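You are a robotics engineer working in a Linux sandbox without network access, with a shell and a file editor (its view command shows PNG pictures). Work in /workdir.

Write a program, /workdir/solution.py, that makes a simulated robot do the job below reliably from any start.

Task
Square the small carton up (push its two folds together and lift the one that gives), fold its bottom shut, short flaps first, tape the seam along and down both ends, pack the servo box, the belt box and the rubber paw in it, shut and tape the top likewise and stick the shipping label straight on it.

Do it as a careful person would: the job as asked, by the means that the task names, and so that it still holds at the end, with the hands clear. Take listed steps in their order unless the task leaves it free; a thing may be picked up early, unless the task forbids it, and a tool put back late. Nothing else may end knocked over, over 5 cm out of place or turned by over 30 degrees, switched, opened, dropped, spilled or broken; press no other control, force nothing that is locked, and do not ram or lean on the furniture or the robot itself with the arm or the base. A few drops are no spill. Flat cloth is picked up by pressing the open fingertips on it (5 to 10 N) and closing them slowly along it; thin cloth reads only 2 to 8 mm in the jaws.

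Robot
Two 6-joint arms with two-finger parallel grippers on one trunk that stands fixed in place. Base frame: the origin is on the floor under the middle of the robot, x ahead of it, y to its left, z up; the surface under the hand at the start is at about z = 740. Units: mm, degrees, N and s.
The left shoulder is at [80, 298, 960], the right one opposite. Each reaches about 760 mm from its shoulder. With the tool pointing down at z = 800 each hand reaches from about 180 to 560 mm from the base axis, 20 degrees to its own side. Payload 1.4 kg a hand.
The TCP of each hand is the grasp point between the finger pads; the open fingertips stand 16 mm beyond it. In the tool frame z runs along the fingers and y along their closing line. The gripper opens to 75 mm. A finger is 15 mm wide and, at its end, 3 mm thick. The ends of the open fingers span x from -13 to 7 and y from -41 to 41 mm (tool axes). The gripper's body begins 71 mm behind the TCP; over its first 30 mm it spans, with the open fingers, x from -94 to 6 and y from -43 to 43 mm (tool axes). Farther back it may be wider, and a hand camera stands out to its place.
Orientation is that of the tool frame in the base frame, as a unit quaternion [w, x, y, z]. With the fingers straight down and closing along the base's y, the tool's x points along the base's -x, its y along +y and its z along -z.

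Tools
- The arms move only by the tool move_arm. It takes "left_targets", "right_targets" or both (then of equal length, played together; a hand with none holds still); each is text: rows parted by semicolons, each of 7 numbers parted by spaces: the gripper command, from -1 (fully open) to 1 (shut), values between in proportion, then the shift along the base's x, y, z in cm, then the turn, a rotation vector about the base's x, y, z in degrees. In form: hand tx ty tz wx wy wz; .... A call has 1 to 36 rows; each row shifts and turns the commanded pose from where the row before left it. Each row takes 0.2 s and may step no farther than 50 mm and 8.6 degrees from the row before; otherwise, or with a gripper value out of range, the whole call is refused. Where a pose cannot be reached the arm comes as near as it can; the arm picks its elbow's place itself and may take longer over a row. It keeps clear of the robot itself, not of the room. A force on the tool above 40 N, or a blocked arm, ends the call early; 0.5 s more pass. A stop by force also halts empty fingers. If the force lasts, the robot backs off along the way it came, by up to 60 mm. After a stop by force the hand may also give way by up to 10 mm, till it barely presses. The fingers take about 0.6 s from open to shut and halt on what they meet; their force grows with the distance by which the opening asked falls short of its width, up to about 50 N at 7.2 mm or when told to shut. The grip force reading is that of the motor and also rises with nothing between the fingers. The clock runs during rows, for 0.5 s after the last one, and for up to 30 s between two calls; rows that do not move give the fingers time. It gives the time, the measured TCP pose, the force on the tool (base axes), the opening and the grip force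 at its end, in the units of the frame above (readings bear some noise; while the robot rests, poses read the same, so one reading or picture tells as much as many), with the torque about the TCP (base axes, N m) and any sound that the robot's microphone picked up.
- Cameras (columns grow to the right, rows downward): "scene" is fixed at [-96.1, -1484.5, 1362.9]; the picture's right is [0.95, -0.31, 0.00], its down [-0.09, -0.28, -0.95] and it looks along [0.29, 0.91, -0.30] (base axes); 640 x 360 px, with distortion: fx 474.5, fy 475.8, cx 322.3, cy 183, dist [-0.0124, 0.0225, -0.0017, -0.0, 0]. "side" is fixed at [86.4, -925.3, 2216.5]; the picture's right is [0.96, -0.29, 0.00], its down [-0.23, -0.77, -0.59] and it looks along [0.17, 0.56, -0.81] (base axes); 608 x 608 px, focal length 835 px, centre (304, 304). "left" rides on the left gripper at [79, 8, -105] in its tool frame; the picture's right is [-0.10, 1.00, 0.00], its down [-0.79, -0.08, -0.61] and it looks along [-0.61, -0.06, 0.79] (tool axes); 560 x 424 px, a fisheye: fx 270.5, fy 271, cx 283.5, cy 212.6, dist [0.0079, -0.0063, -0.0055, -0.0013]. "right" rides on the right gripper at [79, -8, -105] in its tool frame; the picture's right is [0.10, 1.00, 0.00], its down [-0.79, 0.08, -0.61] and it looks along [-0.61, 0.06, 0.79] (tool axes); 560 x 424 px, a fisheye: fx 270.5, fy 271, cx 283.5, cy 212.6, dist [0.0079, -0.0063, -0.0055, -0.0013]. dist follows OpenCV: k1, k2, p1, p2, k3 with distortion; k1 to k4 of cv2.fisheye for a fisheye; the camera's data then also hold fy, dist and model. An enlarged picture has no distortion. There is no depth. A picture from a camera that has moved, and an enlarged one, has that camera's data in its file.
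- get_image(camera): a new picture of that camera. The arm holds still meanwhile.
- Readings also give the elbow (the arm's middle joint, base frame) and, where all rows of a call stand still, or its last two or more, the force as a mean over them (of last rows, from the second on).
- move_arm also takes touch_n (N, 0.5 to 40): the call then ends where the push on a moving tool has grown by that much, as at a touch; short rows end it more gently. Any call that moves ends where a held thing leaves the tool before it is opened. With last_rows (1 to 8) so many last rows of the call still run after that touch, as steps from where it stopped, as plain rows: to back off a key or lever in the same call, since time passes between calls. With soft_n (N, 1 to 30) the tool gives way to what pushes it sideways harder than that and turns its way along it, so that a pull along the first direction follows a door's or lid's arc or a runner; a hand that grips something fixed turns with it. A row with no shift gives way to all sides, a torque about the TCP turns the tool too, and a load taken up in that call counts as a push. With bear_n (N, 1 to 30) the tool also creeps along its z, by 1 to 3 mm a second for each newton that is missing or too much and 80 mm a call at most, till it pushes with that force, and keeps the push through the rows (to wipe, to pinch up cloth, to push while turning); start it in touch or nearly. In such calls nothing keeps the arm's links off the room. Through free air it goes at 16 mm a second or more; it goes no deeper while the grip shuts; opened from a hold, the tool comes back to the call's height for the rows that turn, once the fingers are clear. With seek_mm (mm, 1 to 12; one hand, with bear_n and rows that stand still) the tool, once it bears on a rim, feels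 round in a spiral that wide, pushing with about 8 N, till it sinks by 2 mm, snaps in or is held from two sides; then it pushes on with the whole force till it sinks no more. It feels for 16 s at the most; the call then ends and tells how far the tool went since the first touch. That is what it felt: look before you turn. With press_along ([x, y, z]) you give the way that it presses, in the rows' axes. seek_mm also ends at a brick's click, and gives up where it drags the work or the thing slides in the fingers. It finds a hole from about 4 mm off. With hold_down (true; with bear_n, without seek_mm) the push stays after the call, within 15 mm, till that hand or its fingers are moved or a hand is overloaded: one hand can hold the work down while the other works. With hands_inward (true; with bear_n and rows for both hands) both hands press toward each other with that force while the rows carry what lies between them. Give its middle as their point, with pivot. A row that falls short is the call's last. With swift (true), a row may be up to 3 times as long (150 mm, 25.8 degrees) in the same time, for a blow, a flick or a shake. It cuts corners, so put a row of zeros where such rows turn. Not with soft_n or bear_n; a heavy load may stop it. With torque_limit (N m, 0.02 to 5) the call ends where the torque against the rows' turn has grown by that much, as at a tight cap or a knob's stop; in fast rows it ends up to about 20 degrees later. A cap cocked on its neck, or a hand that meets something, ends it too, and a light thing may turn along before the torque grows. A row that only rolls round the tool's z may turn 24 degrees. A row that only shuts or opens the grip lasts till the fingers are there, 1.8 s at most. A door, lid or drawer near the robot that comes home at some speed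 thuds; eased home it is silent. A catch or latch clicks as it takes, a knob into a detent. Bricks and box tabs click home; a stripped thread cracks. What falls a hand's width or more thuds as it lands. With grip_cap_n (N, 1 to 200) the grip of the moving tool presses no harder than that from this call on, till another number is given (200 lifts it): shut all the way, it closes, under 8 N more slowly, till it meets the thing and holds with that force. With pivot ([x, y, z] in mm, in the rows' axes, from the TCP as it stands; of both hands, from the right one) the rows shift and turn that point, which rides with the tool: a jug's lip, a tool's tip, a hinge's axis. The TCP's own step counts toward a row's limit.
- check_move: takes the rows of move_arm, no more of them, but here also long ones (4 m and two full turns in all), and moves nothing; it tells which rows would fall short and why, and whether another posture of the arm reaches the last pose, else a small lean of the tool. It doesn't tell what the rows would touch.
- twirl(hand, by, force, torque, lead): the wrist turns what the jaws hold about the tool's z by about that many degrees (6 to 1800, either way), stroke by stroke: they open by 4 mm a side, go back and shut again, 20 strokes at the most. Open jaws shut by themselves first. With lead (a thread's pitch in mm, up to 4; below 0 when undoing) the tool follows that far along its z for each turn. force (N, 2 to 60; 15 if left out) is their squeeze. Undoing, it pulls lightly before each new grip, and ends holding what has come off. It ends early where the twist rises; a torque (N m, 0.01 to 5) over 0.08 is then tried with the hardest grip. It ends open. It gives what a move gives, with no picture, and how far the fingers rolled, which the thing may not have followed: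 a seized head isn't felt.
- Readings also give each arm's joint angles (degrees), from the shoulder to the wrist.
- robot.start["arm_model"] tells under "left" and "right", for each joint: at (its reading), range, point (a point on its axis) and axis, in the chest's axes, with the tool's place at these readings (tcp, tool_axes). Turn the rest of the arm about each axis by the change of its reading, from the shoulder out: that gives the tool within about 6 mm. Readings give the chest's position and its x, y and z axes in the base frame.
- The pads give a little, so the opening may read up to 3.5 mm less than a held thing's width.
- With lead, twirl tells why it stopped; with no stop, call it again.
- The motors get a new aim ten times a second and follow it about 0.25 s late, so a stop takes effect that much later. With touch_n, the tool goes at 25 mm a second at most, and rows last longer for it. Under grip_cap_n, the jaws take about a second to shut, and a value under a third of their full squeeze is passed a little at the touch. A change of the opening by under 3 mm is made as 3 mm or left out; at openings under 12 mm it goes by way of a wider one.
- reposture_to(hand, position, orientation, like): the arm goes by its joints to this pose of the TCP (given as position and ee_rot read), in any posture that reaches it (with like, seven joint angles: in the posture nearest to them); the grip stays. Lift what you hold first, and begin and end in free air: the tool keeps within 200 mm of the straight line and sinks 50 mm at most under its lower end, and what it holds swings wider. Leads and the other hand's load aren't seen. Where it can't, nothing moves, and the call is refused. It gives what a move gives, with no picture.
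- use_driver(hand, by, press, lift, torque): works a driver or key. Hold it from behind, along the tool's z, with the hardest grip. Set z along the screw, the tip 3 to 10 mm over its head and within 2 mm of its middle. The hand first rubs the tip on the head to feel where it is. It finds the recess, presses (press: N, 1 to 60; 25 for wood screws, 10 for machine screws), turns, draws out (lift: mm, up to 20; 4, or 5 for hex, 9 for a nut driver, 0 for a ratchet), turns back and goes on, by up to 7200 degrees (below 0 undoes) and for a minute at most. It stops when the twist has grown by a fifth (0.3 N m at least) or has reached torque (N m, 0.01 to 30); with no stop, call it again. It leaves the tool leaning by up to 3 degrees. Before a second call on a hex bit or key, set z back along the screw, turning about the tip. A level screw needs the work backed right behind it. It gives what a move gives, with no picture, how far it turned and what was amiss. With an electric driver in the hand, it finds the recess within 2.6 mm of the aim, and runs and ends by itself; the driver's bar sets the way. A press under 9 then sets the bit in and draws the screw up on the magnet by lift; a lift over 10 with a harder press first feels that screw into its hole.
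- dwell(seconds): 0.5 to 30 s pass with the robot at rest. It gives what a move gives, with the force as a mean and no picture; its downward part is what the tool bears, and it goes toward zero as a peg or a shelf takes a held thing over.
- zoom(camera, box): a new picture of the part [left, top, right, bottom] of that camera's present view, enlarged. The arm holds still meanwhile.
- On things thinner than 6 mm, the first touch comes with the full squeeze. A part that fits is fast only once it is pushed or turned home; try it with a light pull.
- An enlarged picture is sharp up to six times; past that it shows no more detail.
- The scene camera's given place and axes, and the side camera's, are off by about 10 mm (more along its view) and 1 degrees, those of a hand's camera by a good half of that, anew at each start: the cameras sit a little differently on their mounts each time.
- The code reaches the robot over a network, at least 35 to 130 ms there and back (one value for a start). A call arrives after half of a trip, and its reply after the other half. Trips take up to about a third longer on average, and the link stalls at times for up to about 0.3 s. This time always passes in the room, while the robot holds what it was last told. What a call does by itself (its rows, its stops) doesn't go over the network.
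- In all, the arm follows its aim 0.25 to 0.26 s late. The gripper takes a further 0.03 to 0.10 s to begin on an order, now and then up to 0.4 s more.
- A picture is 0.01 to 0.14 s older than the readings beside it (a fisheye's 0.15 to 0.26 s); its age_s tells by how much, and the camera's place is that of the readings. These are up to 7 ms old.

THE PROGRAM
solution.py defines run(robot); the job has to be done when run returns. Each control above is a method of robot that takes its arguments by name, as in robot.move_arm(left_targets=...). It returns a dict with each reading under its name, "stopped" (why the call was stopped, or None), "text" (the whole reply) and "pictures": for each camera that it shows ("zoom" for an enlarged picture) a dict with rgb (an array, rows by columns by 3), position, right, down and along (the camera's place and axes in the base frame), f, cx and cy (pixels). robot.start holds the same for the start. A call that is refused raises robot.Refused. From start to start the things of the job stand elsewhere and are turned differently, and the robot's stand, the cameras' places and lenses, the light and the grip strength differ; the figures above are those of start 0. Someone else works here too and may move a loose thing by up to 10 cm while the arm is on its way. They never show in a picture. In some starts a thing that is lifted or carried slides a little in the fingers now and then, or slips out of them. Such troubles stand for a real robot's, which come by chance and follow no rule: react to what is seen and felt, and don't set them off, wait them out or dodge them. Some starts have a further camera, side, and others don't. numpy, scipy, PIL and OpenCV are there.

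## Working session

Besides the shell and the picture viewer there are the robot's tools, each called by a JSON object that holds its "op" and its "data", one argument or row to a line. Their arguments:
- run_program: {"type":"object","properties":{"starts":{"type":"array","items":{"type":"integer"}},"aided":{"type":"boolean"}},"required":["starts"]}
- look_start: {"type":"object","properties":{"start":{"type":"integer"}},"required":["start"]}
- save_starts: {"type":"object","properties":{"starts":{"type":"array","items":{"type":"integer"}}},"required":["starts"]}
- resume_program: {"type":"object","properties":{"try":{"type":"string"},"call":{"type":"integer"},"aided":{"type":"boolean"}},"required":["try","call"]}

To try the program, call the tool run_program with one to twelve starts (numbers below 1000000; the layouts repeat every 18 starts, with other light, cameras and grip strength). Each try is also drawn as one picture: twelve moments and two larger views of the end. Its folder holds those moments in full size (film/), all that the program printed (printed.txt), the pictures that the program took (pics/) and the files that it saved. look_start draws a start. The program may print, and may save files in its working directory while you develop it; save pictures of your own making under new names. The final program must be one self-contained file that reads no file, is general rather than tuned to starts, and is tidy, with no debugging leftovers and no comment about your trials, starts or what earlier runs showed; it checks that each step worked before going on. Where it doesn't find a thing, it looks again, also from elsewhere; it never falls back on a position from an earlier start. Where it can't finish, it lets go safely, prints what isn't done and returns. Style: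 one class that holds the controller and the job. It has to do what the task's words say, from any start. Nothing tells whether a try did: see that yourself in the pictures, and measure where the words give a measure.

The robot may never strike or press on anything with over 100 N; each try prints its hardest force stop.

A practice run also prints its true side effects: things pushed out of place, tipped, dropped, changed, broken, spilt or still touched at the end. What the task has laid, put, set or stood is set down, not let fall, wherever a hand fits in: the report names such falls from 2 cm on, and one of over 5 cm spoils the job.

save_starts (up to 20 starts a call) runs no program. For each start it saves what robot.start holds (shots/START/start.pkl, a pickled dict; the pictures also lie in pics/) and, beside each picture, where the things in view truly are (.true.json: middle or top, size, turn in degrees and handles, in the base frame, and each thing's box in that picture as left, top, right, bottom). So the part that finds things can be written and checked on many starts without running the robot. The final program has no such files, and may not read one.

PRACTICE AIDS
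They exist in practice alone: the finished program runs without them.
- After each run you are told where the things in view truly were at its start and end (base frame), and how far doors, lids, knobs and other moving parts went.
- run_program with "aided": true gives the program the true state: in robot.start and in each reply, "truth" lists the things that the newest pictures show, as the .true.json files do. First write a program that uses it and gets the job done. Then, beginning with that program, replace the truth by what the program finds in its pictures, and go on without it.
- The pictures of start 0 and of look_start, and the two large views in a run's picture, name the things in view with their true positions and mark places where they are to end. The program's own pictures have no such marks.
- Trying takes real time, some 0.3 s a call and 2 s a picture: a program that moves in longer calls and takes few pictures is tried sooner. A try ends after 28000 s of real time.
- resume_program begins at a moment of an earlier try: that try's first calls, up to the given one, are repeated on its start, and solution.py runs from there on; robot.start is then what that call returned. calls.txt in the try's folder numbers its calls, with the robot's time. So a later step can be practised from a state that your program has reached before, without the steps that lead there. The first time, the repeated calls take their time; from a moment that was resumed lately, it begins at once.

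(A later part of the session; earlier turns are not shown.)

{"op": "run_program", "data": {
  "starts": [86,87,69,93,85,101,102,103],
  "aided": true
}}

```text
start 86: the program ran to its end; ended at 2114 s after 941 calls; force stops 0; side effects: none; picture: runs/087_start86/film.png
truly, at the start (base frame, mm): small carton middle [509.0, -70.0, 742.0], turned -68.0 degrees; servo box middle [378.0, 270.0, 764.0], turned -83.0 degrees; small carton inside top [470.0, -86.0, 818.0], turned -68.0 degrees; belt box middle [464.0, 225.0, 761.0], turned -88.0 degrees; rubber paw middle [388.0, 167.0, 764.0], turned 94.0 degrees; shipping label middle [567.0, 206.0, 815.0], turned -92.0 degrees; order board middle [420.0, 221.0, 744.0], turned -86.0 degrees; small carton left bottom flap middle [419.0, -68.0, 748.0], turned to 0.0 degrees (shut 90.0, open 0.0); small carton front bottom flap middle [429.0, -102.0, 742.0], turned to 0.0 degrees (shut 90.0, open 0.0); label feeder middle [593.0, 205.0, 777.0], turned -92.0 degrees; small carton left wall middle [495.0, -37.0, 748.0], turned to 2.0 degrees (shut 90.0, open 0.0); small carton back bottom flap middle [486.0, -241.0, 751.0], turned to 0.0 degrees (shut 90.0, open 0.0); small carton left top flap middle [571.0, -6.0, 748.0], turned to 0.0 degrees (shut 90.0, open 0.0); small carton right bottom flap middle [502.0, -272.0, 744.0], turned to -0.0 degrees (shut 90.0, open 0.0); small carton front top flap middle [588.0, -37.0, 742.0], turned to 0.0 degrees (shut 90.0, open 0.0); small carton back wall middle [565.0, -208.0, 751.0], turned to 178.0 degrees (shut 90.0, open 0.0)
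truly, at the end (base frame, mm): small carton middle [498.0, -14.0, 790.0], turned -46.0 degrees; servo box middle [429.0, -89.0, 759.0], turned 135.0 degrees; small carton inside top [443.0, -67.0, 748.0], turned -46.0 degrees; belt box middle [473.0, -45.0, 760.0], turned 129.0 degrees; rubber paw middle [434.0, -86.0, 792.0], turned 169.0 degrees; shipping label middle [425.0, -89.0, 840.0], turned -135.0 degrees; small carton left top flap middle [394.0, -15.0, 827.0], turned to 100.1 degrees (shut 90.0, open 0.0); small carton front top flap middle [470.0, -41.0, 838.0], turned to 90.2 degrees (shut 90.0, open 0.0); small carton back top flap middle [419.0, -99.0, 838.0], turned to 90.2 degrees (shut 90.0, open 0.0); small carton left wall middle [367.0, 10.0, 790.0], turned to 87.4 degrees (shut 90.0, open 0.0); small carton right top flap middle [495.0, -124.0, 828.0], turned to 99.8 degrees (shut 90.0, open 0.0); small carton back wall middle [392.0, -126.0, 790.0], turned to 92.6 degrees (shut 90.0, open 0.0); small carton left bottom flap middle [395.0, -16.0, 745.0], turned to 89.7 degrees (shut 90.0, open 0.0); red tape gun middle [519.0, -419.0, 769.0], turned -8.0 degrees; small carton front bottom flap middle [470.0, -41.0, 742.0], turned to 90.0 degrees (shut 90.0, open 0.0); small carton back bottom flap middle [419.0, -99.0, 742.0], turned to 90.0 degrees (shut 90.0, open 0.0)
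truly, parts that move: small carton left bottom flap turns from 90 (shut) to 0 (open) degrees: 0 at the start, 0 to 169 on the way, 89.7 at the end; small carton front bottom flap turns from 90 (shut) to 0 (open) degrees: 0 at the start, -20.5 to 90.6 on the way, 90 at the end; small carton left wall turns from 90 (shut) to 0 (open) degrees: 2 at the start, 2 to 135 on the way, 87.4 at the end; small carton back bottom flap turns from 90 (shut) to 0 (open) degrees: 0 at the start, -13.8 to 90.6 on the way, 90 at the end; small carton left top flap turns from 90 (shut) to 0 (open) degrees: 0 at the start, 0 to 170 on the way, 100.1 at the end; small carton right bottom flap turns from 90 (shut) to 0 (open) degrees: -0 at the start, -2.7 to 170.3 on the way, 89.7 at the end; small carton front top flap turns from 90 (shut) to 0 (open) degrees: 0 at the start, -13.9 to 90.5 on the way, 90.2 at the end; small carton back wall turns from 90 (shut) to 0 (open) degrees: 178 at the start, 45 to 178 on the way, 92.6 at the end
Trouble: a move ended early: the right hand has lost what it held.
The carton is packed, taped and labelled.

start 87: the program ran to its end; ended at 1775 s after 855 calls; force stops 0; side effects: none; picture: runs/087_start87/film.png
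truly, at the start (base frame, mm): small carton middle [447.0, -85.0, 742.0], turned -97.0 degrees; servo box middle [377.0, 294.0, 764.0], turned -86.0 degrees; small carton inside top [406.0, -80.0, 818.0], turned -97.0 degrees; belt box middle [460.0, 244.0, 761.0], turned -91.0 degrees; rubber paw middle [381.0, 190.0, 764.0], turned 91.0 degrees; shipping label middle [586.0, 211.0, 815.0], turned -72.0 degrees; order board middle [416.0, 243.0, 744.0], turned -89.0 degrees; small carton left bottom flap middle [370.0, -40.0, 748.0], turned to 0.0 degrees (shut 90.0, open 0.0); small carton front bottom flap middle [362.0, -75.0, 742.0], turned to 0.0 degrees (shut 90.0, open 0.0); label feeder middle [610.0, 219.0, 777.0], turned -72.0 degrees; small carton back bottom flap middle [343.0, -223.0, 751.0], turned to 0.0 degrees (shut 90.0, open 0.0); small carton left wall middle [452.0, -51.0, 748.0], turned to 2.0 degrees (shut 90.0, open 0.0); small carton right bottom flap middle [342.0, -259.0, 744.0], turned to -0.0 degrees (shut 90.0, open 0.0); small carton back wall middle [429.0, -234.0, 751.0], turned to 178.0 degrees (shut 90.0, open 0.0); small carton right wall middle [424.0, -269.0, 744.0], turned to 2.0 degrees (shut 90.0, open 0.0); small carton left top flap middle [534.0, -61.0, 748.0], turned to 0.0 degrees (shut 90.0, open 0.0)
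truly, at the end (base frame, mm): small carton middle [485.0, -13.0, 790.0], turned -47.0 degrees; servo box middle [411.0, -89.0, 759.0], turned 136.0 degrees; small carton inside top [429.0, -65.0, 748.0], turned -47.0 degrees; belt box middle [455.0, -44.0, 760.0], turned -46.0 degrees; rubber paw middle [411.0, -87.0, 792.0], turned 166.0 degrees; shipping label middle [406.0, -90.0, 840.0], turned -137.0 degrees; small carton left top flap middle [382.0, -13.0, 828.0], turned to 98.8 degrees (shut 90.0, open 0.0); small carton front top flap middle [457.0, -39.0, 838.0], turned to 90.5 degrees (shut 90.0, open 0.0); small carton back top flap middle [405.0, -97.0, 838.0], turned to 90.2 degrees (shut 90.0, open 0.0); small carton right top flap middle [481.0, -123.0, 829.0], turned to 97.5 degrees (shut 90.0, open 0.0); small carton left wall middle [355.0, 14.0, 790.0], turned to 87.4 degrees (shut 90.0, open 0.0); red tape gun middle [463.0, -450.0, 769.0], turned 13.0 degrees; small carton back wall middle [377.0, -123.0, 790.0], turned to 92.6 degrees (shut 90.0, open 0.0); small carton left bottom flap middle [382.0, -13.0, 745.0], turned to 89.7 degrees (shut 90.0, open 0.0); small carton front bottom flap middle [457.0, -39.0, 742.0], turned to 90.0 degrees (shut 90.0, open 0.0); small carton right wall middle [508.0, -150.0, 790.0], turned to 87.4 degrees (shut 90.0, open 0.0)
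truly, parts that move: small carton left bottom flap turns from 90 (shut) to 0 (open) degrees: 0 at the start, 0 to 169.6 on the way, 89.7 at the end; small carton front bottom flap turns from 90 (shut) to 0 (open) degrees: 0 at the start, -20.3 to 90.6 on the way, 90 at the end; small carton back bottom flap turns from 90 (shut) to 0 (open) degrees: 0 at the start, -13.4 to 90.5 on the way, 90 at the end; small carton left wall turns from 90 (shut) to 0 (open) degrees: 2 at the start, 2 to 135 on the way, 87.4 at the end; small carton right bottom flap turns from 90 (shut) to 0 (open) degrees: -0 at the start, -2.5 to 169.5 on the way, 89.7 at the end; small carton back wall turns from 90 (shut) to 0 (open) degrees: 178 at the start, 45 to 178 on the way, 92.6 at the end; small carton right wall turns from 90 (shut) to 0 (open) degrees: 2 at the start, 2 to 135 on the way, 87.4 at the end; small carton left top flap turns from 90 (shut) to 0 (open) degrees: 0 at the start, 0 to 169.2 on the way, 98.8 at the end
Trouble: a move ended early: the left hand has lost what it held.
The carton is packed, taped and labelled.

start 69: the program ran to its end; ended at 1967 s after 899 calls; force stops 0; side effects: none; picture: runs/087_start69/film.png
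truly, at the start (base frame, mm): small carton middle [447.0, -85.0, 742.0], turned -97.0 degrees; servo box middle [377.0, 294.0, 764.0], turned -86.0 degrees; small carton inside top [406.0, -80.0, 818.0], turned -97.0 degrees; belt box middle [460.0, 244.0, 761.0], turned -91.0 degrees; rubber paw middle [381.0, 190.0, 764.0], turned 91.0 degrees; shipping label middle [586.0, 211.0, 815.0], turned -72.0 degrees; order board middle [416.0, 243.0, 744.0], turned -89.0 degrees; small carton left bottom flap middle [370.0, -40.0, 748.0], turned to 0.0 degrees (shut 90.0, open 0.0); small carton front bottom flap middle [362.0, -75.0, 742.0], turned to 0.0 degrees (shut 90.0, open 0.0); small carton back bottom flap middle [343.0, -223.0, 751.0], turned to 0.0 degrees (shut 90.0, open 0.0); label feeder middle [610.0, 219.0, 777.0], turned -72.0 degrees; small carton left wall middle [452.0, -51.0, 748.0], turned to 2.0 degrees (shut 90.0, open 0.0); small carton right bottom flap middle [342.0, -259.0, 744.0], turned to -0.0 degrees (shut 90.0, open 0.0); small carton back wall middle [429.0, -234.0, 751.0], turned to 178.0 degrees (shut 90.0, open 0.0); small carton left top flap middle [534.0, -61.0, 748.0], turned to 0.0 degrees (shut 90.0, open 0.0); small carton right wall middle [424.0, -269.0, 744.0], turned to 2.0 degrees (shut 90.0, open 0.0)
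truly, at the end (base frame, mm): small carton middle [487.0, -12.0, 790.0], turned -46.0 degrees; servo box middle [414.0, -89.0, 759.0], turned 137.0 degrees; small carton inside top [432.0, -65.0, 748.0], turned -46.0 degrees; belt box middle [455.0, -45.0, 760.0], turned -46.0 degrees; rubber paw middle [417.0, -85.0, 792.0], turned 163.0 degrees; shipping label middle [409.0, -89.0, 840.0], turned -137.0 degrees; small carton front top flap middle [460.0, -38.0, 838.0], turned to 90.4 degrees (shut 90.0, open 0.0); small carton left top flap middle [384.0, -12.0, 828.0], turned to 98.8 degrees (shut 90.0, open 0.0); small carton back top flap middle [408.0, -96.0, 838.0], turned to 90.2 degrees (shut 90.0, open 0.0); small carton right top flap middle [484.0, -122.0, 829.0], turned to 97.5 degrees (shut 90.0, open 0.0); small carton left wall middle [357.0, 14.0, 790.0], turned to 87.4 degrees (shut 90.0, open 0.0); small carton back wall middle [381.0, -123.0, 790.0], turned to 92.6 degrees (shut 90.0, open 0.0); red tape gun middle [462.0, -450.0, 769.0], turned 13.0 degrees; small carton left bottom flap middle [384.0, -13.0, 745.0], turned to 89.7 degrees (shut 90.0, open 0.0); small carton front bottom flap middle [460.0, -38.0, 742.0], turned to 90.0 degrees (shut 90.0, open 0.0); small carton right wall middle [511.0, -148.0, 790.0], turned to 87.4 degrees (shut 90.0, open 0.0)
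truly, parts that move: small carton left bottom flap turns from 90 (shut) to 0 (open) degrees: 0 at the start, 0 to 169.6 on the way, 89.7 at the end; small carton front bottom flap turns from 90 (shut) to 0 (open) degrees: 0 at the start, -20.3 to 90.6 on the way, 90 at the end; small carton back bottom flap turns from 90 (shut) to 0 (open) degrees: 0 at the start, -14.1 to 90.2 on the way, 90 at the end; small carton left wall turns from 90 (shut) to 0 (open) degrees: 2 at the start, 2 to 135 on the way, 87.4 at the end; small carton right bottom flap turns from 90 (shut) to 0 (open) degrees: -0 at the start, -2.3 to 169.7 on the way, 89.7 at the end; small carton back wall turns from 90 (shut) to 0 (open) degrees: 178 at the start, 45 to 178 on the way, 92.6 at the end; small carton left top flap turns from 90 (shut) to 0 (open) degrees: 0 at the start, 0 to 169 on the way, 98.8 at the end; small carton right wall turns from 90 (shut) to 0 (open) degrees: 2 at the start, 2 to 135 on the way, 87.4 at the end
The carton is packed, taped and labelled.

start 93: the program ran to its end; ended at 2003 s after 903 calls; force stops 0; side effects: none; picture: runs/087_start93/film.png
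truly, at the start (base frame, mm): small carton middle [519.0, -22.0, 742.0], turned -100.0 degrees; servo box middle [502.0, 239.0, 764.0], turned 174.0 degrees; small carton inside top [477.0, -15.0, 818.0], turned -100.0 degrees; belt box middle [438.0, 167.0, 761.0], turned 169.0 degrees; rubber paw middle [399.0, 254.0, 764.0], turned -9.0 degrees; shipping label middle [602.0, 256.0, 815.0], turned -90.0 degrees; small carton back bottom flap middle [407.0, -155.0, 751.0], turned to 0.0 degrees (shut 90.0, open 0.0); small carton front bottom flap middle [434.0, -7.0, 742.0], turned to 0.0 degrees (shut 90.0, open 0.0); small carton right bottom flap middle [405.0, -190.0, 744.0], turned to -0.0 degrees (shut 90.0, open 0.0); small carton left bottom flap middle [444.0, 27.0, 748.0], turned to 0.0 degrees (shut 90.0, open 0.0); small carton back wall middle [492.0, -170.0, 751.0], turned to 178.0 degrees (shut 90.0, open 0.0); small carton right wall middle [486.0, -205.0, 744.0], turned to 2.0 degrees (shut 90.0, open 0.0); small carton left wall middle [525.0, 12.0, 748.0], turned to 2.0 degrees (shut 90.0, open 0.0); shop rag middle [133.0, 822.0, 961.0], its own corners [[243.0, 708.0, 961.0], [249.0, 926.0, 961.0], [29.0, 932.0, 961.0], [23.0, 714.0, 961.0]], 100% lying open; top tool chest drawer middle [-50.0, 667.0, 872.0], slid to 0.0 (shut 0.0, open 375.0); order board middle [445.0, 210.0, 744.0], turned 171.0 degrees
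truly, at the end (base frame, mm): small carton middle [490.0, -10.0, 790.0], turned -45.0 degrees; servo box middle [420.0, -93.0, 759.0], turned -42.0 degrees; small carton inside top [436.0, -64.0, 748.0], turned -45.0 degrees; belt box middle [461.0, -44.0, 760.0], turned -42.0 degrees; shipping label middle [416.0, -85.0, 840.0], turned -134.0 degrees; small carton back top flap middle [413.0, -96.0, 838.0], turned to 90.2 degrees (shut 90.0, open 0.0); small carton left top flap middle [387.0, -13.0, 828.0], turned to 98.9 degrees (shut 90.0, open 0.0); small carton back wall middle [387.0, -123.0, 790.0], turned to 92.6 degrees (shut 90.0, open 0.0); small carton front top flap middle [463.0, -37.0, 838.0], turned to 90.5 degrees (shut 90.0, open 0.0); small carton left wall middle [359.0, 12.0, 790.0], turned to 87.4 degrees (shut 90.0, open 0.0); small carton right top flap middle [490.0, -120.0, 829.0], turned to 97.4 degrees (shut 90.0, open 0.0); red tape gun middle [511.0, -443.0, 769.0], turned 5.0 degrees; small carton back bottom flap middle [413.0, -96.0, 742.0], turned to 90.0 degrees (shut 90.0, open 0.0); small carton left bottom flap middle [387.0, -14.0, 745.0], turned to 89.7 degrees (shut 90.0, open 0.0); small carton right wall middle [518.0, -146.0, 790.0], turned to 87.4 degrees (shut 90.0, open 0.0); small carton front bottom flap middle [463.0, -37.0, 742.0], turned to 90.0 degrees (shut 90.0, open 0.0)
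truly, parts that move: small carton back bottom flap turns from 90 (shut) to 0 (open) degrees: 0 at the start, -13.1 to 90.5 on the way, 90 at the end; small carton front bottom flap turns from 90 (shut) to 0 (open) degrees: 0 at the start, -20.7 to 90.6 on the way, 90 at the end; small carton right bottom flap turns from 90 (shut) to 0 (open) degrees: -0 at the start, -1.6 to 164.9 on the way, 89.7 at the end; small carton left bottom flap turns from 90 (shut) to 0 (open) degrees: 0 at the start, 0 to 168.4 on the way, 89.7 at the end; small carton back wall turns from 90 (shut) to 0 (open) degrees: 178 at the start, 45 to 178 on the way, 92.6 at the end; small carton right wall turns from 90 (shut) to 0 (open) degrees: 2 at the start, 2 to 135 on the way, 87.4 at the end; small carton left wall turns from 90 (shut) to 0 (open) degrees: 2 at the start, 2 to 135 on the way, 87.4 at the end; top tool chest drawer slides from 0 (shut) to 375 (open) mm: 0 at the start, 0 to 0 on the way, 0 at the end
Trouble: the tape gun has slid in the jaws.
Trouble: a move ended early: the right hand has lost what it held.
The carton is packed, taped and labelled.

start 85: the program ran to its end; ended at 1838 s after 871 calls; force stops 0; side effects: none; picture: runs/087_start85/film.png
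truly, at the start (base frame, mm): small carton middle [450.0, -66.0, 742.0], turned -80.0 degrees; servo box middle [404.0, 185.0, 764.0], turned 78.0 degrees; small carton inside top [408.0, -73.0, 818.0], turned -80.0 degrees; belt box middle [338.0, 256.0, 761.0], turned 73.0 degrees; rubber paw middle [429.0, 286.0, 764.0], turned -105.0 degrees; shipping label middle [559.0, 215.0, 815.0], turned -64.0 degrees; order board middle [381.0, 245.0, 744.0], turned 75.0 degrees; small carton left bottom flap middle [363.0, -45.0, 748.0], turned to 0.0 degrees (shut 90.0, open 0.0); small carton front bottom flap middle [365.0, -81.0, 742.0], turned to 0.0 degrees (shut 90.0, open 0.0); small carton left wall middle [444.0, -31.0, 748.0], turned to 2.0 degrees (shut 90.0, open 0.0); small carton back bottom flap middle [391.0, -228.0, 751.0], turned to 0.0 degrees (shut 90.0, open 0.0); label feeder middle [582.0, 226.0, 777.0], turned -64.0 degrees; small carton right bottom flap middle [401.0, -262.0, 744.0], turned to -0.0 degrees (shut 90.0, open 0.0); small carton back wall middle [476.0, -214.0, 751.0], turned to 178.0 degrees (shut 90.0, open 0.0); small carton left top flap middle [525.0, -17.0, 748.0], turned to 0.0 degrees (shut 90.0, open 0.0); small carton front top flap middle [535.0, -51.0, 742.0], turned to 0.0 degrees (shut 90.0, open 0.0)
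truly, at the end (base frame, mm): small carton middle [486.0, 13.0, 790.0], turned -42.0 degrees; servo box middle [418.0, -66.0, 759.0], turned 141.0 degrees; small carton inside top [434.0, -44.0, 748.0], turned -42.0 degrees; belt box middle [459.0, -20.0, 760.0], turned 139.0 degrees; rubber paw middle [421.0, -61.0, 792.0], turned -46.0 degrees; shipping label middle [409.0, -72.0, 840.0], turned -131.0 degrees; small carton back top flap middle [413.0, -77.0, 838.0], turned to 90.2 degrees (shut 90.0, open 0.0); small carton front top flap middle [460.0, -15.0, 838.0], turned to 90.5 degrees (shut 90.0, open 0.0); small carton left top flap middle [383.0, 5.0, 828.0], turned to 99.3 degrees (shut 90.0, open 0.0); small carton right top flap middle [490.0, -97.0, 830.0], turned to 96.5 degrees (shut 90.0, open 0.0); small carton left wall middle [354.0, 29.0, 790.0], turned to 87.4 degrees (shut 90.0, open 0.0); small carton back wall middle [387.0, -105.0, 790.0], turned to 92.6 degrees (shut 90.0, open 0.0); red tape gun middle [458.0, -444.0, 769.0], turned 13.0 degrees; small carton left bottom flap middle [383.0, 5.0, 745.0], turned to 89.7 degrees (shut 90.0, open 0.0); small carton right wall middle [519.0, -121.0, 790.0], turned to 87.4 degrees (shut 90.0, open 0.0); small carton back bottom flap middle [413.0, -77.0, 742.0], turned to 90.0 degrees (shut 90.0, open 0.0)
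truly, parts that move: small carton left bottom flap turns from 90 (shut) to 0 (open) degrees: 0 at the start, 0 to 169.4 on the way, 89.7 at the end; small carton front bottom flap turns from 90 (shut) to 0 (open) degrees: 0 at the start, -21 to 90.6 on the way, 90 at the end; small carton left wall turns from 90 (shut) to 0 (open) degrees: 2 at the start, 2 to 135 on the way, 87.4 at the end; small carton back bottom flap turns from 90 (shut) to 0 (open) degrees: 0 at the start, -14.6 to 90.5 on the way, 90 at the end; small carton right bottom flap turns from 90 (shut) to 0 (open) degrees: -0 at the start, -0.4 to 166.1 on the way, 89.7 at the end; small carton back wall turns from 90 (shut) to 0 (open) degrees: 178 at the start, 45 to 178 on the way, 92.6 at the end; small carton left top flap turns from 90 (shut) to 0 (open) degrees: 0 at the start, -0.4 to 167.9 on the way, 99.3 at the end; small carton front top flap turns from 90 (shut) to 0 (open) degrees: 0 at the start, -16.4 to 90.5 on the way, 90.5 at the end
Trouble: the rubber paw is not in the jaws.
The carton is packed, taped and labelled.

start 101: the program ran to its end; ended at 1854 s after 844 calls; force stops 0; side effects: none; picture: runs/087_start101/film.png
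truly, at the start (base frame, mm): small carton middle [446.0, -114.0, 742.0], turned -115.0 degrees; servo box middle [414.0, 138.0, 764.0], turned 98.0 degrees; small carton inside top [408.0, -96.0, 818.0], turned -115.0 degrees; belt box middle [328.0, 183.0, 761.0], turned 93.0 degrees; rubber paw middle [403.0, 242.0, 764.0], turned -85.0 degrees; shipping label middle [560.0, 187.0, 815.0], turned -85.0 degrees; order board middle [372.0, 187.0, 744.0], turned 95.0 degrees; small carton front bottom flap middle [368.0, -77.0, 742.0], turned to 0.0 degrees (shut 90.0, open 0.0); small carton left bottom flap middle [387.0, -47.0, 748.0], turned to 0.0 degrees (shut 90.0, open 0.0); small carton back bottom flap middle [304.0, -213.0, 751.0], turned to 0.0 degrees (shut 90.0, open 0.0); small carton left wall middle [461.0, -83.0, 748.0], turned to 2.0 degrees (shut 90.0, open 0.0); small carton right bottom flap middle [292.0, -246.0, 744.0], turned to -0.0 degrees (shut 90.0, open 0.0); small carton back wall middle [382.0, -250.0, 751.0], turned to 178.0 degrees (shut 90.0, open 0.0); small carton right wall middle [367.0, -282.0, 744.0], turned to 2.0 degrees (shut 90.0, open 0.0); small carton left top flap middle [535.0, -118.0, 748.0], turned to 0.0 degrees (shut 90.0, open 0.0); small carton front top flap middle [524.0, -151.0, 742.0], turned to 0.0 degrees (shut 90.0, open 0.0)
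truly, at the end (base frame, mm): small carton middle [491.0, -30.0, 790.0], turned -45.0 degrees; servo box middle [419.0, -103.0, 759.0], turned 137.0 degrees; small carton inside top [437.0, -85.0, 748.0], turned -45.0 degrees; belt box middle [463.0, -60.0, 760.0], turned -47.0 degrees; rubber paw middle [423.0, -101.0, 792.0], turned 144.0 degrees; shipping label middle [419.0, -108.0, 840.0], turned -134.0 degrees; small carton left top flap middle [388.0, -34.0, 828.0], turned to 99.4 degrees (shut 90.0, open 0.0); small carton front top flap middle [464.0, -57.0, 838.0], turned to 90.5 degrees (shut 90.0, open 0.0); small carton back top flap middle [415.0, -117.0, 838.0], turned to 90.2 degrees (shut 90.0, open 0.0); small carton right top flap middle [491.0, -140.0, 829.0], turned to 97.0 degrees (shut 90.0, open 0.0); small carton left wall middle [360.0, -9.0, 790.0], turned to 87.4 degrees (shut 90.0, open 0.0); small carton back wall middle [388.0, -144.0, 790.0], turned to 92.6 degrees (shut 90.0, open 0.0); red tape gun middle [455.0, -445.0, 769.0], turned 1.0 degrees; small carton left bottom flap middle [388.0, -34.0, 745.0], turned to 89.7 degrees (shut 90.0, open 0.0); small carton front bottom flap middle [464.0, -57.0, 742.0], turned to 90.0 degrees (shut 90.0, open 0.0); small carton back bottom flap middle [415.0, -117.0, 742.0], turned to 90.0 degrees (shut 90.0, open 0.0)
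truly, parts that move: small carton front bottom flap turns from 90 (shut) to 0 (open) degrees: 0 at the start, -21 to 90.6 on the way, 90 at the end; small carton left bottom flap turns from 90 (shut) to 0 (open) degrees: 0 at the start, 0 to 170.1 on the way, 89.7 at the end; small carton back bottom flap turns from 90 (shut) to 0 (open) degrees: 0 at the start, -14.3 to 90.6 on the way, 90 at the end; small carton left wall turns from 90 (shut) to 0 (open) degrees: 2 at the start, 2 to 135 on the way, 87.4 at the end; small carton right bottom flap turns from 90 (shut) to 0 (open) degrees: -0 at the start, -2.6 to 169.7 on the way, 89.7 at the end; small carton back wall turns from 90 (shut) to 0 (open) degrees: 178 at the start, 45 to 178 on the way, 92.6 at the end; small carton right wall turns from 90 (shut) to 0 (open) degrees: 2 at the start, 2 to 135 on the way, 87.4 at the end; small carton left top flap turns from 90 (shut) to 0 (open) degrees: 0 at the start, 0 to 169.1 on the way, 99.4 at the end
Trouble: a move ended early: the right hand has lost what it held.
The carton is packed, taped and labelled.

start 102: the program ran to its end; ended at 812 s after 364 calls; force stops 1, the hardest at 40 N; side effects: none; picture: runs/087_start102/film.png
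truly, at the start (base frame, mm): small carton middle [504.0, -74.0, 742.0], turned -90.0 degrees; servo box middle [426.0, 326.0, 764.0], turned -92.0 degrees; small carton inside top [462.0, -74.0, 818.0], turned -90.0 degrees; belt box middle [503.0, 267.0, 761.0], turned -97.0 degrees; rubber paw middle [419.0, 222.0, 764.0], turned 85.0 degrees; shipping label middle [645.0, 190.0, 815.0], turned -92.0 degrees; small carton left bottom flap middle [422.0, -39.0, 748.0], turned to 0.0 degrees (shut 90.0, open 0.0); small carton front bottom flap middle [418.0, -74.0, 742.0], turned to 0.0 degrees (shut 90.0, open 0.0); shop rag middle [133.0, 772.0, 961.0], its own corners [[243.0, 658.0, 961.0], [249.0, 876.0, 961.0], [29.0, 882.0, 961.0], [23.0, 664.0, 961.0]], 100% lying open; small carton back bottom flap middle [417.0, -224.0, 751.0], turned to 0.0 degrees (shut 90.0, open 0.0); small carton left wall middle [504.0, -39.0, 748.0], turned to 2.0 degrees (shut 90.0, open 0.0); top tool chest drawer middle [-50.0, 617.0, 872.0], slid to 0.0 (shut 0.0, open 375.0); small carton right bottom flap middle [421.0, -259.0, 744.0], turned to -0.0 degrees (shut 90.0, open 0.0); small carton back wall middle [504.0, -224.0, 751.0], turned to 178.0 degrees (shut 90.0, open 0.0); second tool chest drawer middle [-50.0, 617.0, 779.0], slid to 0.0 (shut 0.0, open 375.0); small carton right wall middle [504.0, -259.0, 744.0], turned to 2.0 degrees (shut 90.0, open 0.0)
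truly, at the end (base frame, mm): small carton middle [522.0, -16.0, 742.0], turned -84.0 degrees; servo box middle [426.0, 326.0, 764.0], turned -92.0 degrees; small carton inside top [480.0, -21.0, 819.0], turned -84.0 degrees; belt box middle [503.0, 267.0, 761.0], turned -97.0 degrees; rubber paw middle [419.0, 222.0, 764.0], turned 85.0 degrees; shipping label middle [645.0, 190.0, 815.0], turned -92.0 degrees; small carton back bottom flap middle [439.0, -52.0, 894.0], turned to -0.7 degrees (shut 90.0, open 0.0); small carton back wall middle [525.0, -43.0, 893.0], turned to 100.3 degrees (shut 90.0, open 0.0); small carton left bottom flap middle [430.0, 73.0, 818.0], turned to 0.0 degrees (shut 90.0, open 0.0); small carton right bottom flap middle [453.0, -149.0, 817.0], turned to 0.0 degrees (shut 90.0, open 0.0); small carton right wall middle [535.0, -141.0, 817.0], turned to 79.7 degrees (shut 90.0, open 0.0); small carton left wall middle [512.0, 82.0, 818.0], turned to 79.7 degrees (shut 90.0, open 0.0); small carton front bottom flap middle [436.0, -25.0, 742.0], turned to -0.0 degrees (shut 90.0, open 0.0); small carton back top flap middle [611.0, -34.0, 893.0], turned to 0.0 degrees (shut 90.0, open 0.0); small carton right top flap middle [617.0, -132.0, 817.0], turned to -0.0 degrees (shut 90.0, open 0.0); small carton left top flap middle [594.0, 90.0, 818.0], turned to 0.0 degrees (shut 90.0, open 0.0)
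truly, parts that move: small carton left bottom flap turns from 90 (shut) to 0 (open) degrees: 0 at the start, 0 to 0 on the way, 0 at the end; small carton front bottom flap turns from 90 (shut) to 0 (open) degrees: 0 at the start, -0.1 to 0.9 on the way, -0 at the end; small carton back bottom flap turns from 90 (shut) to 0 (open) degrees: 0 at the start, -0.8 to 0 on the way, -0.7 at the end; small carton left wall turns from 90 (shut) to 0 (open) degrees: 2 at the start, 2 to 135 on the way, 79.7 at the end; top tool chest drawer slides from 0 (shut) to 375 (open) mm: 0 at the start, 0 to 0 on the way, 0 at the end; small carton right bottom flap turns from 90 (shut) to 0 (open) degrees: -0 at the start, -0 to -0 on the way, 0 at the end; small carton back wall turns from 90 (shut) to 0 (open) degrees: 178 at the start, 45 to 178 on the way, 100.3 at the end; second tool chest drawer slides from 0 (shut) to 375 (open) mm: 0 at the start, 0 to 0 on the way, 0 at the end
Trouble: a move ended early: stopped in row 1 (left hand): the force on the tool passed its limit at 40 N (the readings are from after the stop); the commanded pose is now the measured one.
Trouble: 6 tries did not do it.
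Trouble: 6 tries did not do it.
Not done: square the carton up; stand it on its top; turn the carton to shut its bottom; fold the short flaps of the bottom; fold the long flaps of the bottom; tape the bottom; tip the carton over; stand it on its bottom; turn it for packing; pack the servo box, the belt box and the rubber paw; turn the carton to shut its top; fold the short flaps of the top; fold the long flaps of the top; tape the top; stick the label on; put the tape gun back.

start 103: the program ran to its end; ended at 1777 s after 817 calls; force stops 0; side effects: none; picture: runs/087_start103/film.png
truly, at the start (base frame, mm): small carton middle [450.0, -66.0, 742.0], turned -80.0 degrees; servo box middle [404.0, 185.0, 764.0], turned 78.0 degrees; small carton inside top [408.0, -73.0, 818.0], turned -80.0 degrees; belt box middle [338.0, 256.0, 761.0], turned 73.0 degrees; rubber paw middle [429.0, 286.0, 764.0], turned -105.0 degrees; shipping label middle [559.0, 215.0, 815.0], turned -64.0 degrees; order board middle [381.0, 245.0, 744.0], turned 75.0 degrees; small carton left bottom flap middle [363.0, -45.0, 748.0], turned to 0.0 degrees (shut 90.0, open 0.0); small carton front bottom flap middle [365.0, -81.0, 742.0], turned to 0.0 degrees (shut 90.0, open 0.0); label feeder middle [582.0, 226.0, 777.0], turned -64.0 degrees; small carton back bottom flap middle [391.0, -228.0, 751.0], turned to 0.0 degrees (shut 90.0, open 0.0); small carton left wall middle [444.0, -31.0, 748.0], turned to 2.0 degrees (shut 90.0, open 0.0); small carton right bottom flap middle [401.0, -262.0, 744.0], turned to -0.0 degrees (shut 90.0, open 0.0); small carton back wall middle [476.0, -214.0, 751.0], turned to 178.0 degrees (shut 90.0, open 0.0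); small carton left top flap middle [525.0, -17.0, 748.0], turned to 0.0 degrees (shut 90.0, open 0.0); small carton right wall middle [482.0, -248.0, 744.0], turned to 2.0 degrees (shut 90.0, open 0.0)
truly, at the end (base frame, mm): small carton middle [489.0, 15.0, 790.0], turned -41.0 degrees; small carton inside top [438.0, -43.0, 748.0], turned -41.0 degrees; belt box middle [460.0, -20.0, 760.0], turned 136.0 degrees; shipping label middle [415.0, -68.0, 840.0], turned -129.0 degrees; small carton back top flap middle [418.0, -76.0, 838.0], turned to 90.2 degrees (shut 90.0, open 0.0); small carton front top flap middle [464.0, -14.0, 838.0], turned to 90.4 degrees (shut 90.0, open 0.0); small carton left top flap middle [386.0, 5.0, 828.0], turned to 99.3 degrees (shut 90.0, open 0.0); small carton right top flap middle [495.0, -95.0, 830.0], turned to 96.0 degrees (shut 90.0, open 0.0); small carton left wall middle [357.0, 29.0, 790.0], turned to 87.4 degrees (shut 90.0, open 0.0); small carton back wall middle [393.0, -105.0, 790.0], turned to 92.6 degrees (shut 90.0, open 0.0); small carton left bottom flap middle [386.0, 5.0, 745.0], turned to 89.7 degrees (shut 90.0, open 0.0); red tape gun middle [458.0, -443.0, 769.0], turned 13.0 degrees; small carton right wall middle [525.0, -118.0, 790.0], turned to 87.4 degrees (shut 90.0, open 0.0); small carton back bottom flap middle [418.0, -76.0, 742.0], turned to 90.0 degrees (shut 90.0, open 0.0); small carton front bottom flap middle [464.0, -14.0, 742.0], turned to 90.0 degrees (shut 90.0, open 0.0); order board middle [380.0, 245.0, 744.0], turned 75.0 degrees
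truly, parts that move: small carton left bottom flap turns from 90 (shut) to 0 (open) degrees: 0 at the start, 0 to 170.1 on the way, 89.7 at the end; small carton front bottom flap turns from 90 (shut) to 0 (open) degrees: 0 at the start, -20.5 to 90.6 on the way, 90 at the end; small carton back bottom flap turns from 90 (shut) to 0 (open) degrees: 0 at the start, -13.6 to 90.5 on the way, 90 at the end; small carton left wall turns from 90 (shut) to 0 (open) degrees: 2 at the start, 2 to 135 on the way, 87.4 at the end; small carton right bottom flap turns from 90 (shut) to 0 (open) degrees: -0 at the start, -0.8 to 170.6 on the way, 89.7 at the end; small carton back wall turns from 90 (shut) to 0 (open) degrees: 178 at the start, 45 to 178 on the way, 92.6 at the end; small carton left top flap turns from 90 (shut) to 0 (open) degrees: 0 at the start, 0 to 168.3 on the way, 99.3 at the end; small carton right wall turns from 90 (shut) to 0 (open) degrees: 2 at the start, 2 to 135 on the way, 87.4 at the end
The carton is packed, taped and labelled.
```

```bash
cd /workdir && cut -c1-220 runs/087_start102/notes.txt | head -120; sed -n 213,325p src/f_job.py
```

```text
== 0 survey the table call 0 t 0.0 cpu 1
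bench [425. -70.] gun [ 516.5 -419.3   -2.7    0. ] carton 498 -144 -90
42   gun True 515 -422 -5 0 ([521.0, -422.0, 769.0], -6.0, 0)
46   carton 0.25 guess 498 -144 -90 2 0 0 0 0 fit 492 -144 -90 2 0 0 0 0 true 504 -150 -90 2 0 -0 0 0 z 742 4.0s
48 s0 wall 2 b 0 0 0 0 t 0 0 0 0 [504.0, -74.0, 742.0] -90.0 0
== 1 lay the tape gun ready call 48 t 143.0 cpu 36
50   gun True 515 -422 -6 0 ([521.0, -422.0, 769.0], -6.0, 0)
63   gun True 391 -585 30 0 ([393.0, -584.0, 769.0], 29.0, 0)
64 s1 wall 2 b 0 0 0 0 t 0 0 0 0 [504.0, -74.0, 742.0] -90.0 0
== 2 lay the flat carton out call 64 t 177.2 cpu 38
78   carton 0.24 guess 445 -115 -78 2 0 0 0 0 fit 459 -112 -77 2 0 0 0 0 true 471 -119 -77 2 0 0 0 0 z 742 3.9s
79 s2 wall 2 b 0 0 0 0 t 0 0 0 0 [454.0, -45.0, 742.0] -77.0 0
== 3 square the carton up call 79 t 208.7 cpu 43
95   carton 0.25 guess 456 -99 -77 35 0 0 0 0 fit 471 -102 -77 26 -3 -0 -4 -2 true 475 -104 -78 28 0 0 0 0 z 742 0.3s
103   carton 0.21 guess 443 -42 -77 88 0 0 0 0 fit 453 -37 -75 80 -3 -3 -4 2 true 464 -45 -77 81 0 0 -0 0 z 742 9.4s
120   carton 0.10 guess 465 -83 -75 35 -3 -3 -4 2 fit 465 -83 -75 35 -3 -3 -4 2 true 465 -45 -77 81 0 0 -0 0 z 742 0.3s
126   carton 0.23 guess 469 -97 -75 2 -3 -3 -4 2 fit 466 -32 -78 82 -3 -0 -3 2 true 474 -40 -79 81 0 0 0 -1 z 742 9.6s
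143   carton 0.11 guess 476 -81 -78 35 -3 -0 -3 2 fit 476 -81 -78 35 -3 -0 -3 2 true 483 -39 -80 81 0 0 0 -1 z 742 0.3s
149   carton 0.24 guess 479 -95 -78 2 -3 -0 -3 2 fit 476 -31 -79 82 -5 1 -1 4 true 485 -38 -80 81 0 0 0 -1 z 742 9.0s
166   carton 0.10 guess 486 -81 -79 35 -5 1 -1 4 fit 486 -81 -79 35 -5 1 -1 4 true 486 -38 -80 81 0 0 -0 -1 z 742 0.3s
172   carton 0.25 guess 488 -94 -79 2 -5 1 -1 4 fit 489 -24 -82 82 -5 2 -1 4 true 498 -32 -83 81 0 0 1 -1 z 742 9.8s
185   TROUBLE a move ended early: stopped in row 1 (left hand): the force on the tool passed its limit at 40 N (the readings are from after the stop); the commanded ['once', 'open_sheet', 'run_rows']
193   carton 0.24 guess 489 -24 -82 82 -5 2 -1 4 fit 495 -23 -81 80 -3 -2 -5 2 true 507 -31 -83 81 0 0 1 -1 z 742 5.2s
209   carton 0.10 guess 503 -70 -81 35 -3 -2 -5 2 fit 503 -70 -81 35 -3 -2 -5 2 true 507 -31 -83 80 0 0 -0 -1 z 742 0.3s
215   carton 0.24 guess 505 -84 -81 2 -3 -2 -5 2 fit 496 -24 -81 83 0 3 -5 2 true 507 -31 -83 80 0 0 -0 -1 z 742 10.3s
Traceback (most recent call last):
  File "solution.py", line 2154, in go
    try: return step()
                ~~~~^^
  File "solution.py", line 1574, in square_up
    self.insist(lambda: self.carton.wall > 84, once, tries=6)
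    ~~~~~~~~~~~^^^^^^^^^^^^^^^^^^^^^^^^^^^^^^^^^^^^^^^^^^^^^^
  File "solution.py", line 1405, in insist
    raise RuntimeError(f'{tries} tries did not do it')
RuntimeError: 6 tries did not do it

216 s3 wall 80 b 0 0 0 -1 t 0 0 1 0 [505.0, -19.0, 742.0] -83.0 0
216   TROUBLE 6 tries did not do it ['attempt', 'square_up']
220   gun True 390 -586 30 0 ([393.0, -584.0, 769.0], 29.0, 0)
224   carton 0.17 guess 496 -24 -81 83 0 3 -5 2 fit 495 -24 -81 78 -3 -1 -4 2 true 507 -31 -83 80 0 0 -0 -1 z 742 10.3s
== 3 square the carton up call 224 t 520.2 cpu 115
240   carton 0.12 guess 501 -70 -81 35 -3 -1 -4 2 fit 501 -70 -81 35 -3 -1 -4 2 true 507 -31 -83 80 0 0 -0 -1 z 742 0.3s
246   carton 0.24 guess 503 -83 -81 2 -3 -1 -4 2 fit 499 -23 -82 82 -3 1 -2 4 true 510 -30 -83 80 0 0 0 -1 z 742 9.7s
263   carton 0.11 guess 506 -74 -82 35 -3 1 -2 4 fit 506 -74 -82 35 -3 1 -2 4 true 510 -30 -83 80 0 0 -0 -1 z 742 0.3s
269   carton 0.23 guess 508 -88 -82 2 -3 1 -2 4 fit 499 -22 -82 82 -2 1 -2 4 true 510 -30 -83 80 0 0 -0 -1 z 742 10.4s
286   carton 0.12 guess 506 -72 -82 35 -2 1 -2 4 fit 506 -72 -82 35 -2 1 -2 4 true 518 -30 -84 80 0 0 -0 -1 z 742 0.5s
292   carton 0.22 guess 508 -86 -82 2 -2 1 -2 4 fit 508 -20 -83 80 -1 -0 -1 3 true 518 -30 -84 80 0 0 -0 -1 z 742 10.8s
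309   carton 0.10 guess 514 -68 -83 35 -1 -0 -1 3 fit 514 -68 -83 35 -1 -0 -1 3 true 518 -30 -84 80 0 0 -0 -1 z 742 0.3s
315   carton 0.24 guess 516 -81 -83 2 -1 -0 -1 3 fit 508 -20 -82 80 -2 1 -4 4 true 518 -30 -84 80 0 0 0 -1 z 742 9.9s
332   carton 0.11 guess 514 -68 -82 35 -2 1 -4 4 fit 514 -68 -82 35 -2 1 -4 4 true 523 -29 -84 80 0 0 0 -1 z 742 0.3s
338   carton 0.24 guess 516 -81 -82 2 -2 1 -4 4 fit 513 -22 -83 82 -4 1 -3 4 true 523 -29 -84 80 0 0 0 -1 z 742 8.9s
355   carton 0.11 guess 519 -72 -83 35 -4 1 -3 4 fit 519 -72 -83 35 -4 1 -3 4 true 523 -30 -84 80 0 0 -0 -1 z 742 0.3s
361   carton 0.24 guess 521 -86 -83 2 -4 1 -3 4 fit 512 -23 -83 82 -5 2 -6 4 true 523 -30 -84 80 0 0 -0 -1 z 742 9.0s
Traceback (most recent call last):
  File "solution.py", line 2154, in go
    try: return step()
                ~~~~^^
  File "solution.py", line 1574, in square_up
    self.insist(lambda: self.carton.wall > 84, once, tries=6)
    ~~~~~~~~~~~^^^^^^^^^^^^^^^^^^^^^^^^^^^^^^^^^^^^^^^^^^^^^^
  File "solution.py", line 1405, in insist
    raise RuntimeError(f'{tries} tries did not do it')
RuntimeError: 6 tries did not do it

362 s3 wall 80 b 0 0 0 -1 t 0 0 1 0 [522.0, -16.0, 742.0] -84.0 0
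362   TROUBLE 6 tries did not do it ['attempt', 'again', 'square_up']
end call 364 t 812.0 cpu 180
    # -------------------------------------------------------------------------------------------- the flat carton

    def drag_sheet(self):
        """Slide the flat carton, or turn it by up to 60 degrees, under the fingertips of both hands."""
        start, way_there = vec(*self.carton[:3]), self.sheet_way()
        places = np.vstack([start, way_there[np.abs(way_there[:, 2] - start[2]) < 60][::-2][::-1]])
        half_way = (start[2] + places[-1, 2]) / 2

        def aim(hand, place, height):
            frame = on_table(place[0], place[1], place[2] - half_way)
            return Aim(at(frame, 0, -SIDE[hand] * 100, height), frame.R @ axes(mix(-Z, X, 25), -X))

        def dragging(hand):
            aims = [aim(hand, place, 8) for place in places]
            pulls = unit(np.diff([step.p for step in aims], axis=0))
            return [step._replace(force=3.6 * pull - 5 * Z, gives=Z) for step, pull in zip(aims, [ZERO, *pulls])]
        self.opening = {hand: OPEN for hand in HANDS}
        self.travel(**{hand: aim(hand, start, 100) for hand in HANDS})
        self.settle(3, turn_gain=0.7, **{hand: aim(hand, start, 26) for hand in HANDS})
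        self.drive(7, 3, gain=0.7, **{hand: dragging(hand) for hand in HANDS})
        self.settle(5, 7, **{hand: dragging(hand)[-1] for hand in HANDS})
        self.withdraw(*HANDS, back=0, up=90)
        self.carton = self.carton._replace(x=places[-1, 0], y=places[-1, 1], yaw=places[-1, 2])

    def sheet_misfit(self):
        """How much worse the carton lies than it could, as long as it is flat."""
        return (self.sheet_cost(vec(*self.carton[:3])) - self.sheet_cost(self.sheet_way()[-1])) * (self.carton.wall < 10)

    def lay_out(self):
        allowances = iter((35, 35, 45, 60, 80, 110, 150))
        self.insist(lambda: self.sheet_misfit() < next(allowances), self.drag_sheet, tries=6)

    def open_sheet(self, ledge_height):
        """Hold the lower sheet by the strip that the upper one leaves free, push the other fold in and lift it over."""
        carton = self.carton
        front = on_table(*at(carton_frame(carton), -WIDTH / 2 * cosd(carton.wall), 0, 0)[:2], carton.yaw)
        holding, lifting = front.R @ axes(vec(0.24, 0.53, -1), -X), front.R @ axes(mix(-Z, -X, 30), -Y)
        low_finger, low = TIP - 39 * np.sign(lifting[2, 1]) * Y, min(ledge_height - 6, 1)

        def lift(x, z, force=ZERO):
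            return Aim(at(front, x, -25, z), lifting, low_finger, front.R @ force)

        def swing(first, last, push):
            angles = np.linspace(first, last, 2 + abs(last - first) // 5)
            self.drive(gain=0, right=[lift(108 + radius * cosd(angle), radius * sind(angle) - 3 * cosd(angle),
                                           vec(-push * max(0, 1 - angle / 60), 0, cosd(angle)))
                                      for angle, radius in zip(angles, np.interp(angles, (10, 60), (150, 138)))])

        def expect(wall):
            x, y, _ = at(front, WIDTH / 2 * cosd(wall), 0, 0)
            self.carton = carton._replace(x=x, y=y, wall=wall)
        self.opening = {'left': SHUT, 'right': OPEN}
        self.travel(left=Aim(at(front, 5, -150, 100), holding), right=lift(280, 100))
        self.settle(1.5, left=Aim(at(front, 5, -140, ledge_height + 3), holding), right=lift(276, 6))
        for y in np.linspace(-136, -113, 7):
            self.drive(gain=0.8, left=Aim(at(front, 5, y, ledge_height), holding, gives=front.R[:, 1]))
        self.drive(4, gain=0, left=Aim(at(front, 5, -113, 3), holding, force=way(front, 0, 1, -8)))
        self.drive(4, gain=0, right=[lift(274, low), lift(258, low, -3 * X)])
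        swing(2, 35, 3)
        expect(35)
        if self.fit_carton([self.picture('left')], search=False) > SURE and self.carton.wall > 24:
            swing(35, 155, 2)
            self.wait(3)
            swing(155, 65, 0)
            expect(88)
        else:
            swing(35, 2, 0)
            expect(FLAT.wall)
        self.drive(15, gain=0, left=[Aim(at(front, 5, y, z), holding) for y, z in ((-116, 16), (-140, 45), (-150, 110))],
                   right=[lift(250, z) for z in ((115, 125, 140) if self.carton.wall > 45 else (20, 60, 110))])

    def square_up(self):
        def once():
            if self.sheet_misfit() > 150:
                self.lay_out()
            self.open_sheet(next(heights))
        heights = iter((7, 9.5, 4.5, 7, 2, 11))
        self.insist(lambda: self.carton.wall > 84, once, tries=6)

    # ----------------------------------------------------------------------------------------- handling the carton

    def clasp(self, course, swing, outcome):
        """Squeeze the carton's end walls between one pad of each hand, and take that line through rows of x, y, z and yaw."""
        def aims(x, y, z, yaw, gap=0, squeeze=0):
            frame, result = Pose(vec(x, y, z), spin(Z, yaw)), {}
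            for hand in HANDS:
                inward = way(frame, -SIDE[hand], 0, 0)
                R = frame.R @ spin(X, 10 if hand == 'left' else swing) @ axes(mix(-Z, -SIDE[hand] * X, 32), -Y)
                result[hand] = Aim(frame.p - (LENGTH / 2 + CARD + gap) * inward, R,
                                   TIP - OPEN / 2 * np.sign(R[:, 1] @ inward) * Y, squeeze * (inward + 0.14 * Z),
                                   gives=inward * bool(squeeze))
            return result
        box = carton_box(self.carton)
        above = vec(0, 0, max(55, box.p[2] + box.half[2] + 15 - course[0][2]), 0)
        self.opening = {hand: OPEN for hand in HANDS}
        self.travel(**aims(*course[0] + above, 20))
        self.drive(gain=0.7, **aims(*course[0], 15))
        self.drive(**aims(*course[0], 6))
        self.drive(5, **aims(*course[0], 0, 5))
        self.carton = outcome
        for row in course[1:]:
            self.drive(**aims(*row, 0, 5))
        self.lag = {hand: lag / 3 for hand, lag in self.lag.items()}
        self.drive(gain=0.7, **aims(*course[-1], 16))
        self.drive(20, gain=0, **aims(*course[-1] + above, 25))

    def shift_carton(self, start, goal):
        """Clasp the carton along the line at x, y, z and yaw, and carry it just clear of the table to x, y and yaw."""
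        change = np.insert(goal, 2, start[2]) - start
        self.clasp([start + share * change + (0, 0, lift, 0)
                    for share, lift in ((0, 0), (0, 9), (0.35, 9), (0.7, 9), (1, 9), (1, 0))],
                   30, Carton(*goal, *self.carton[3:]))
```

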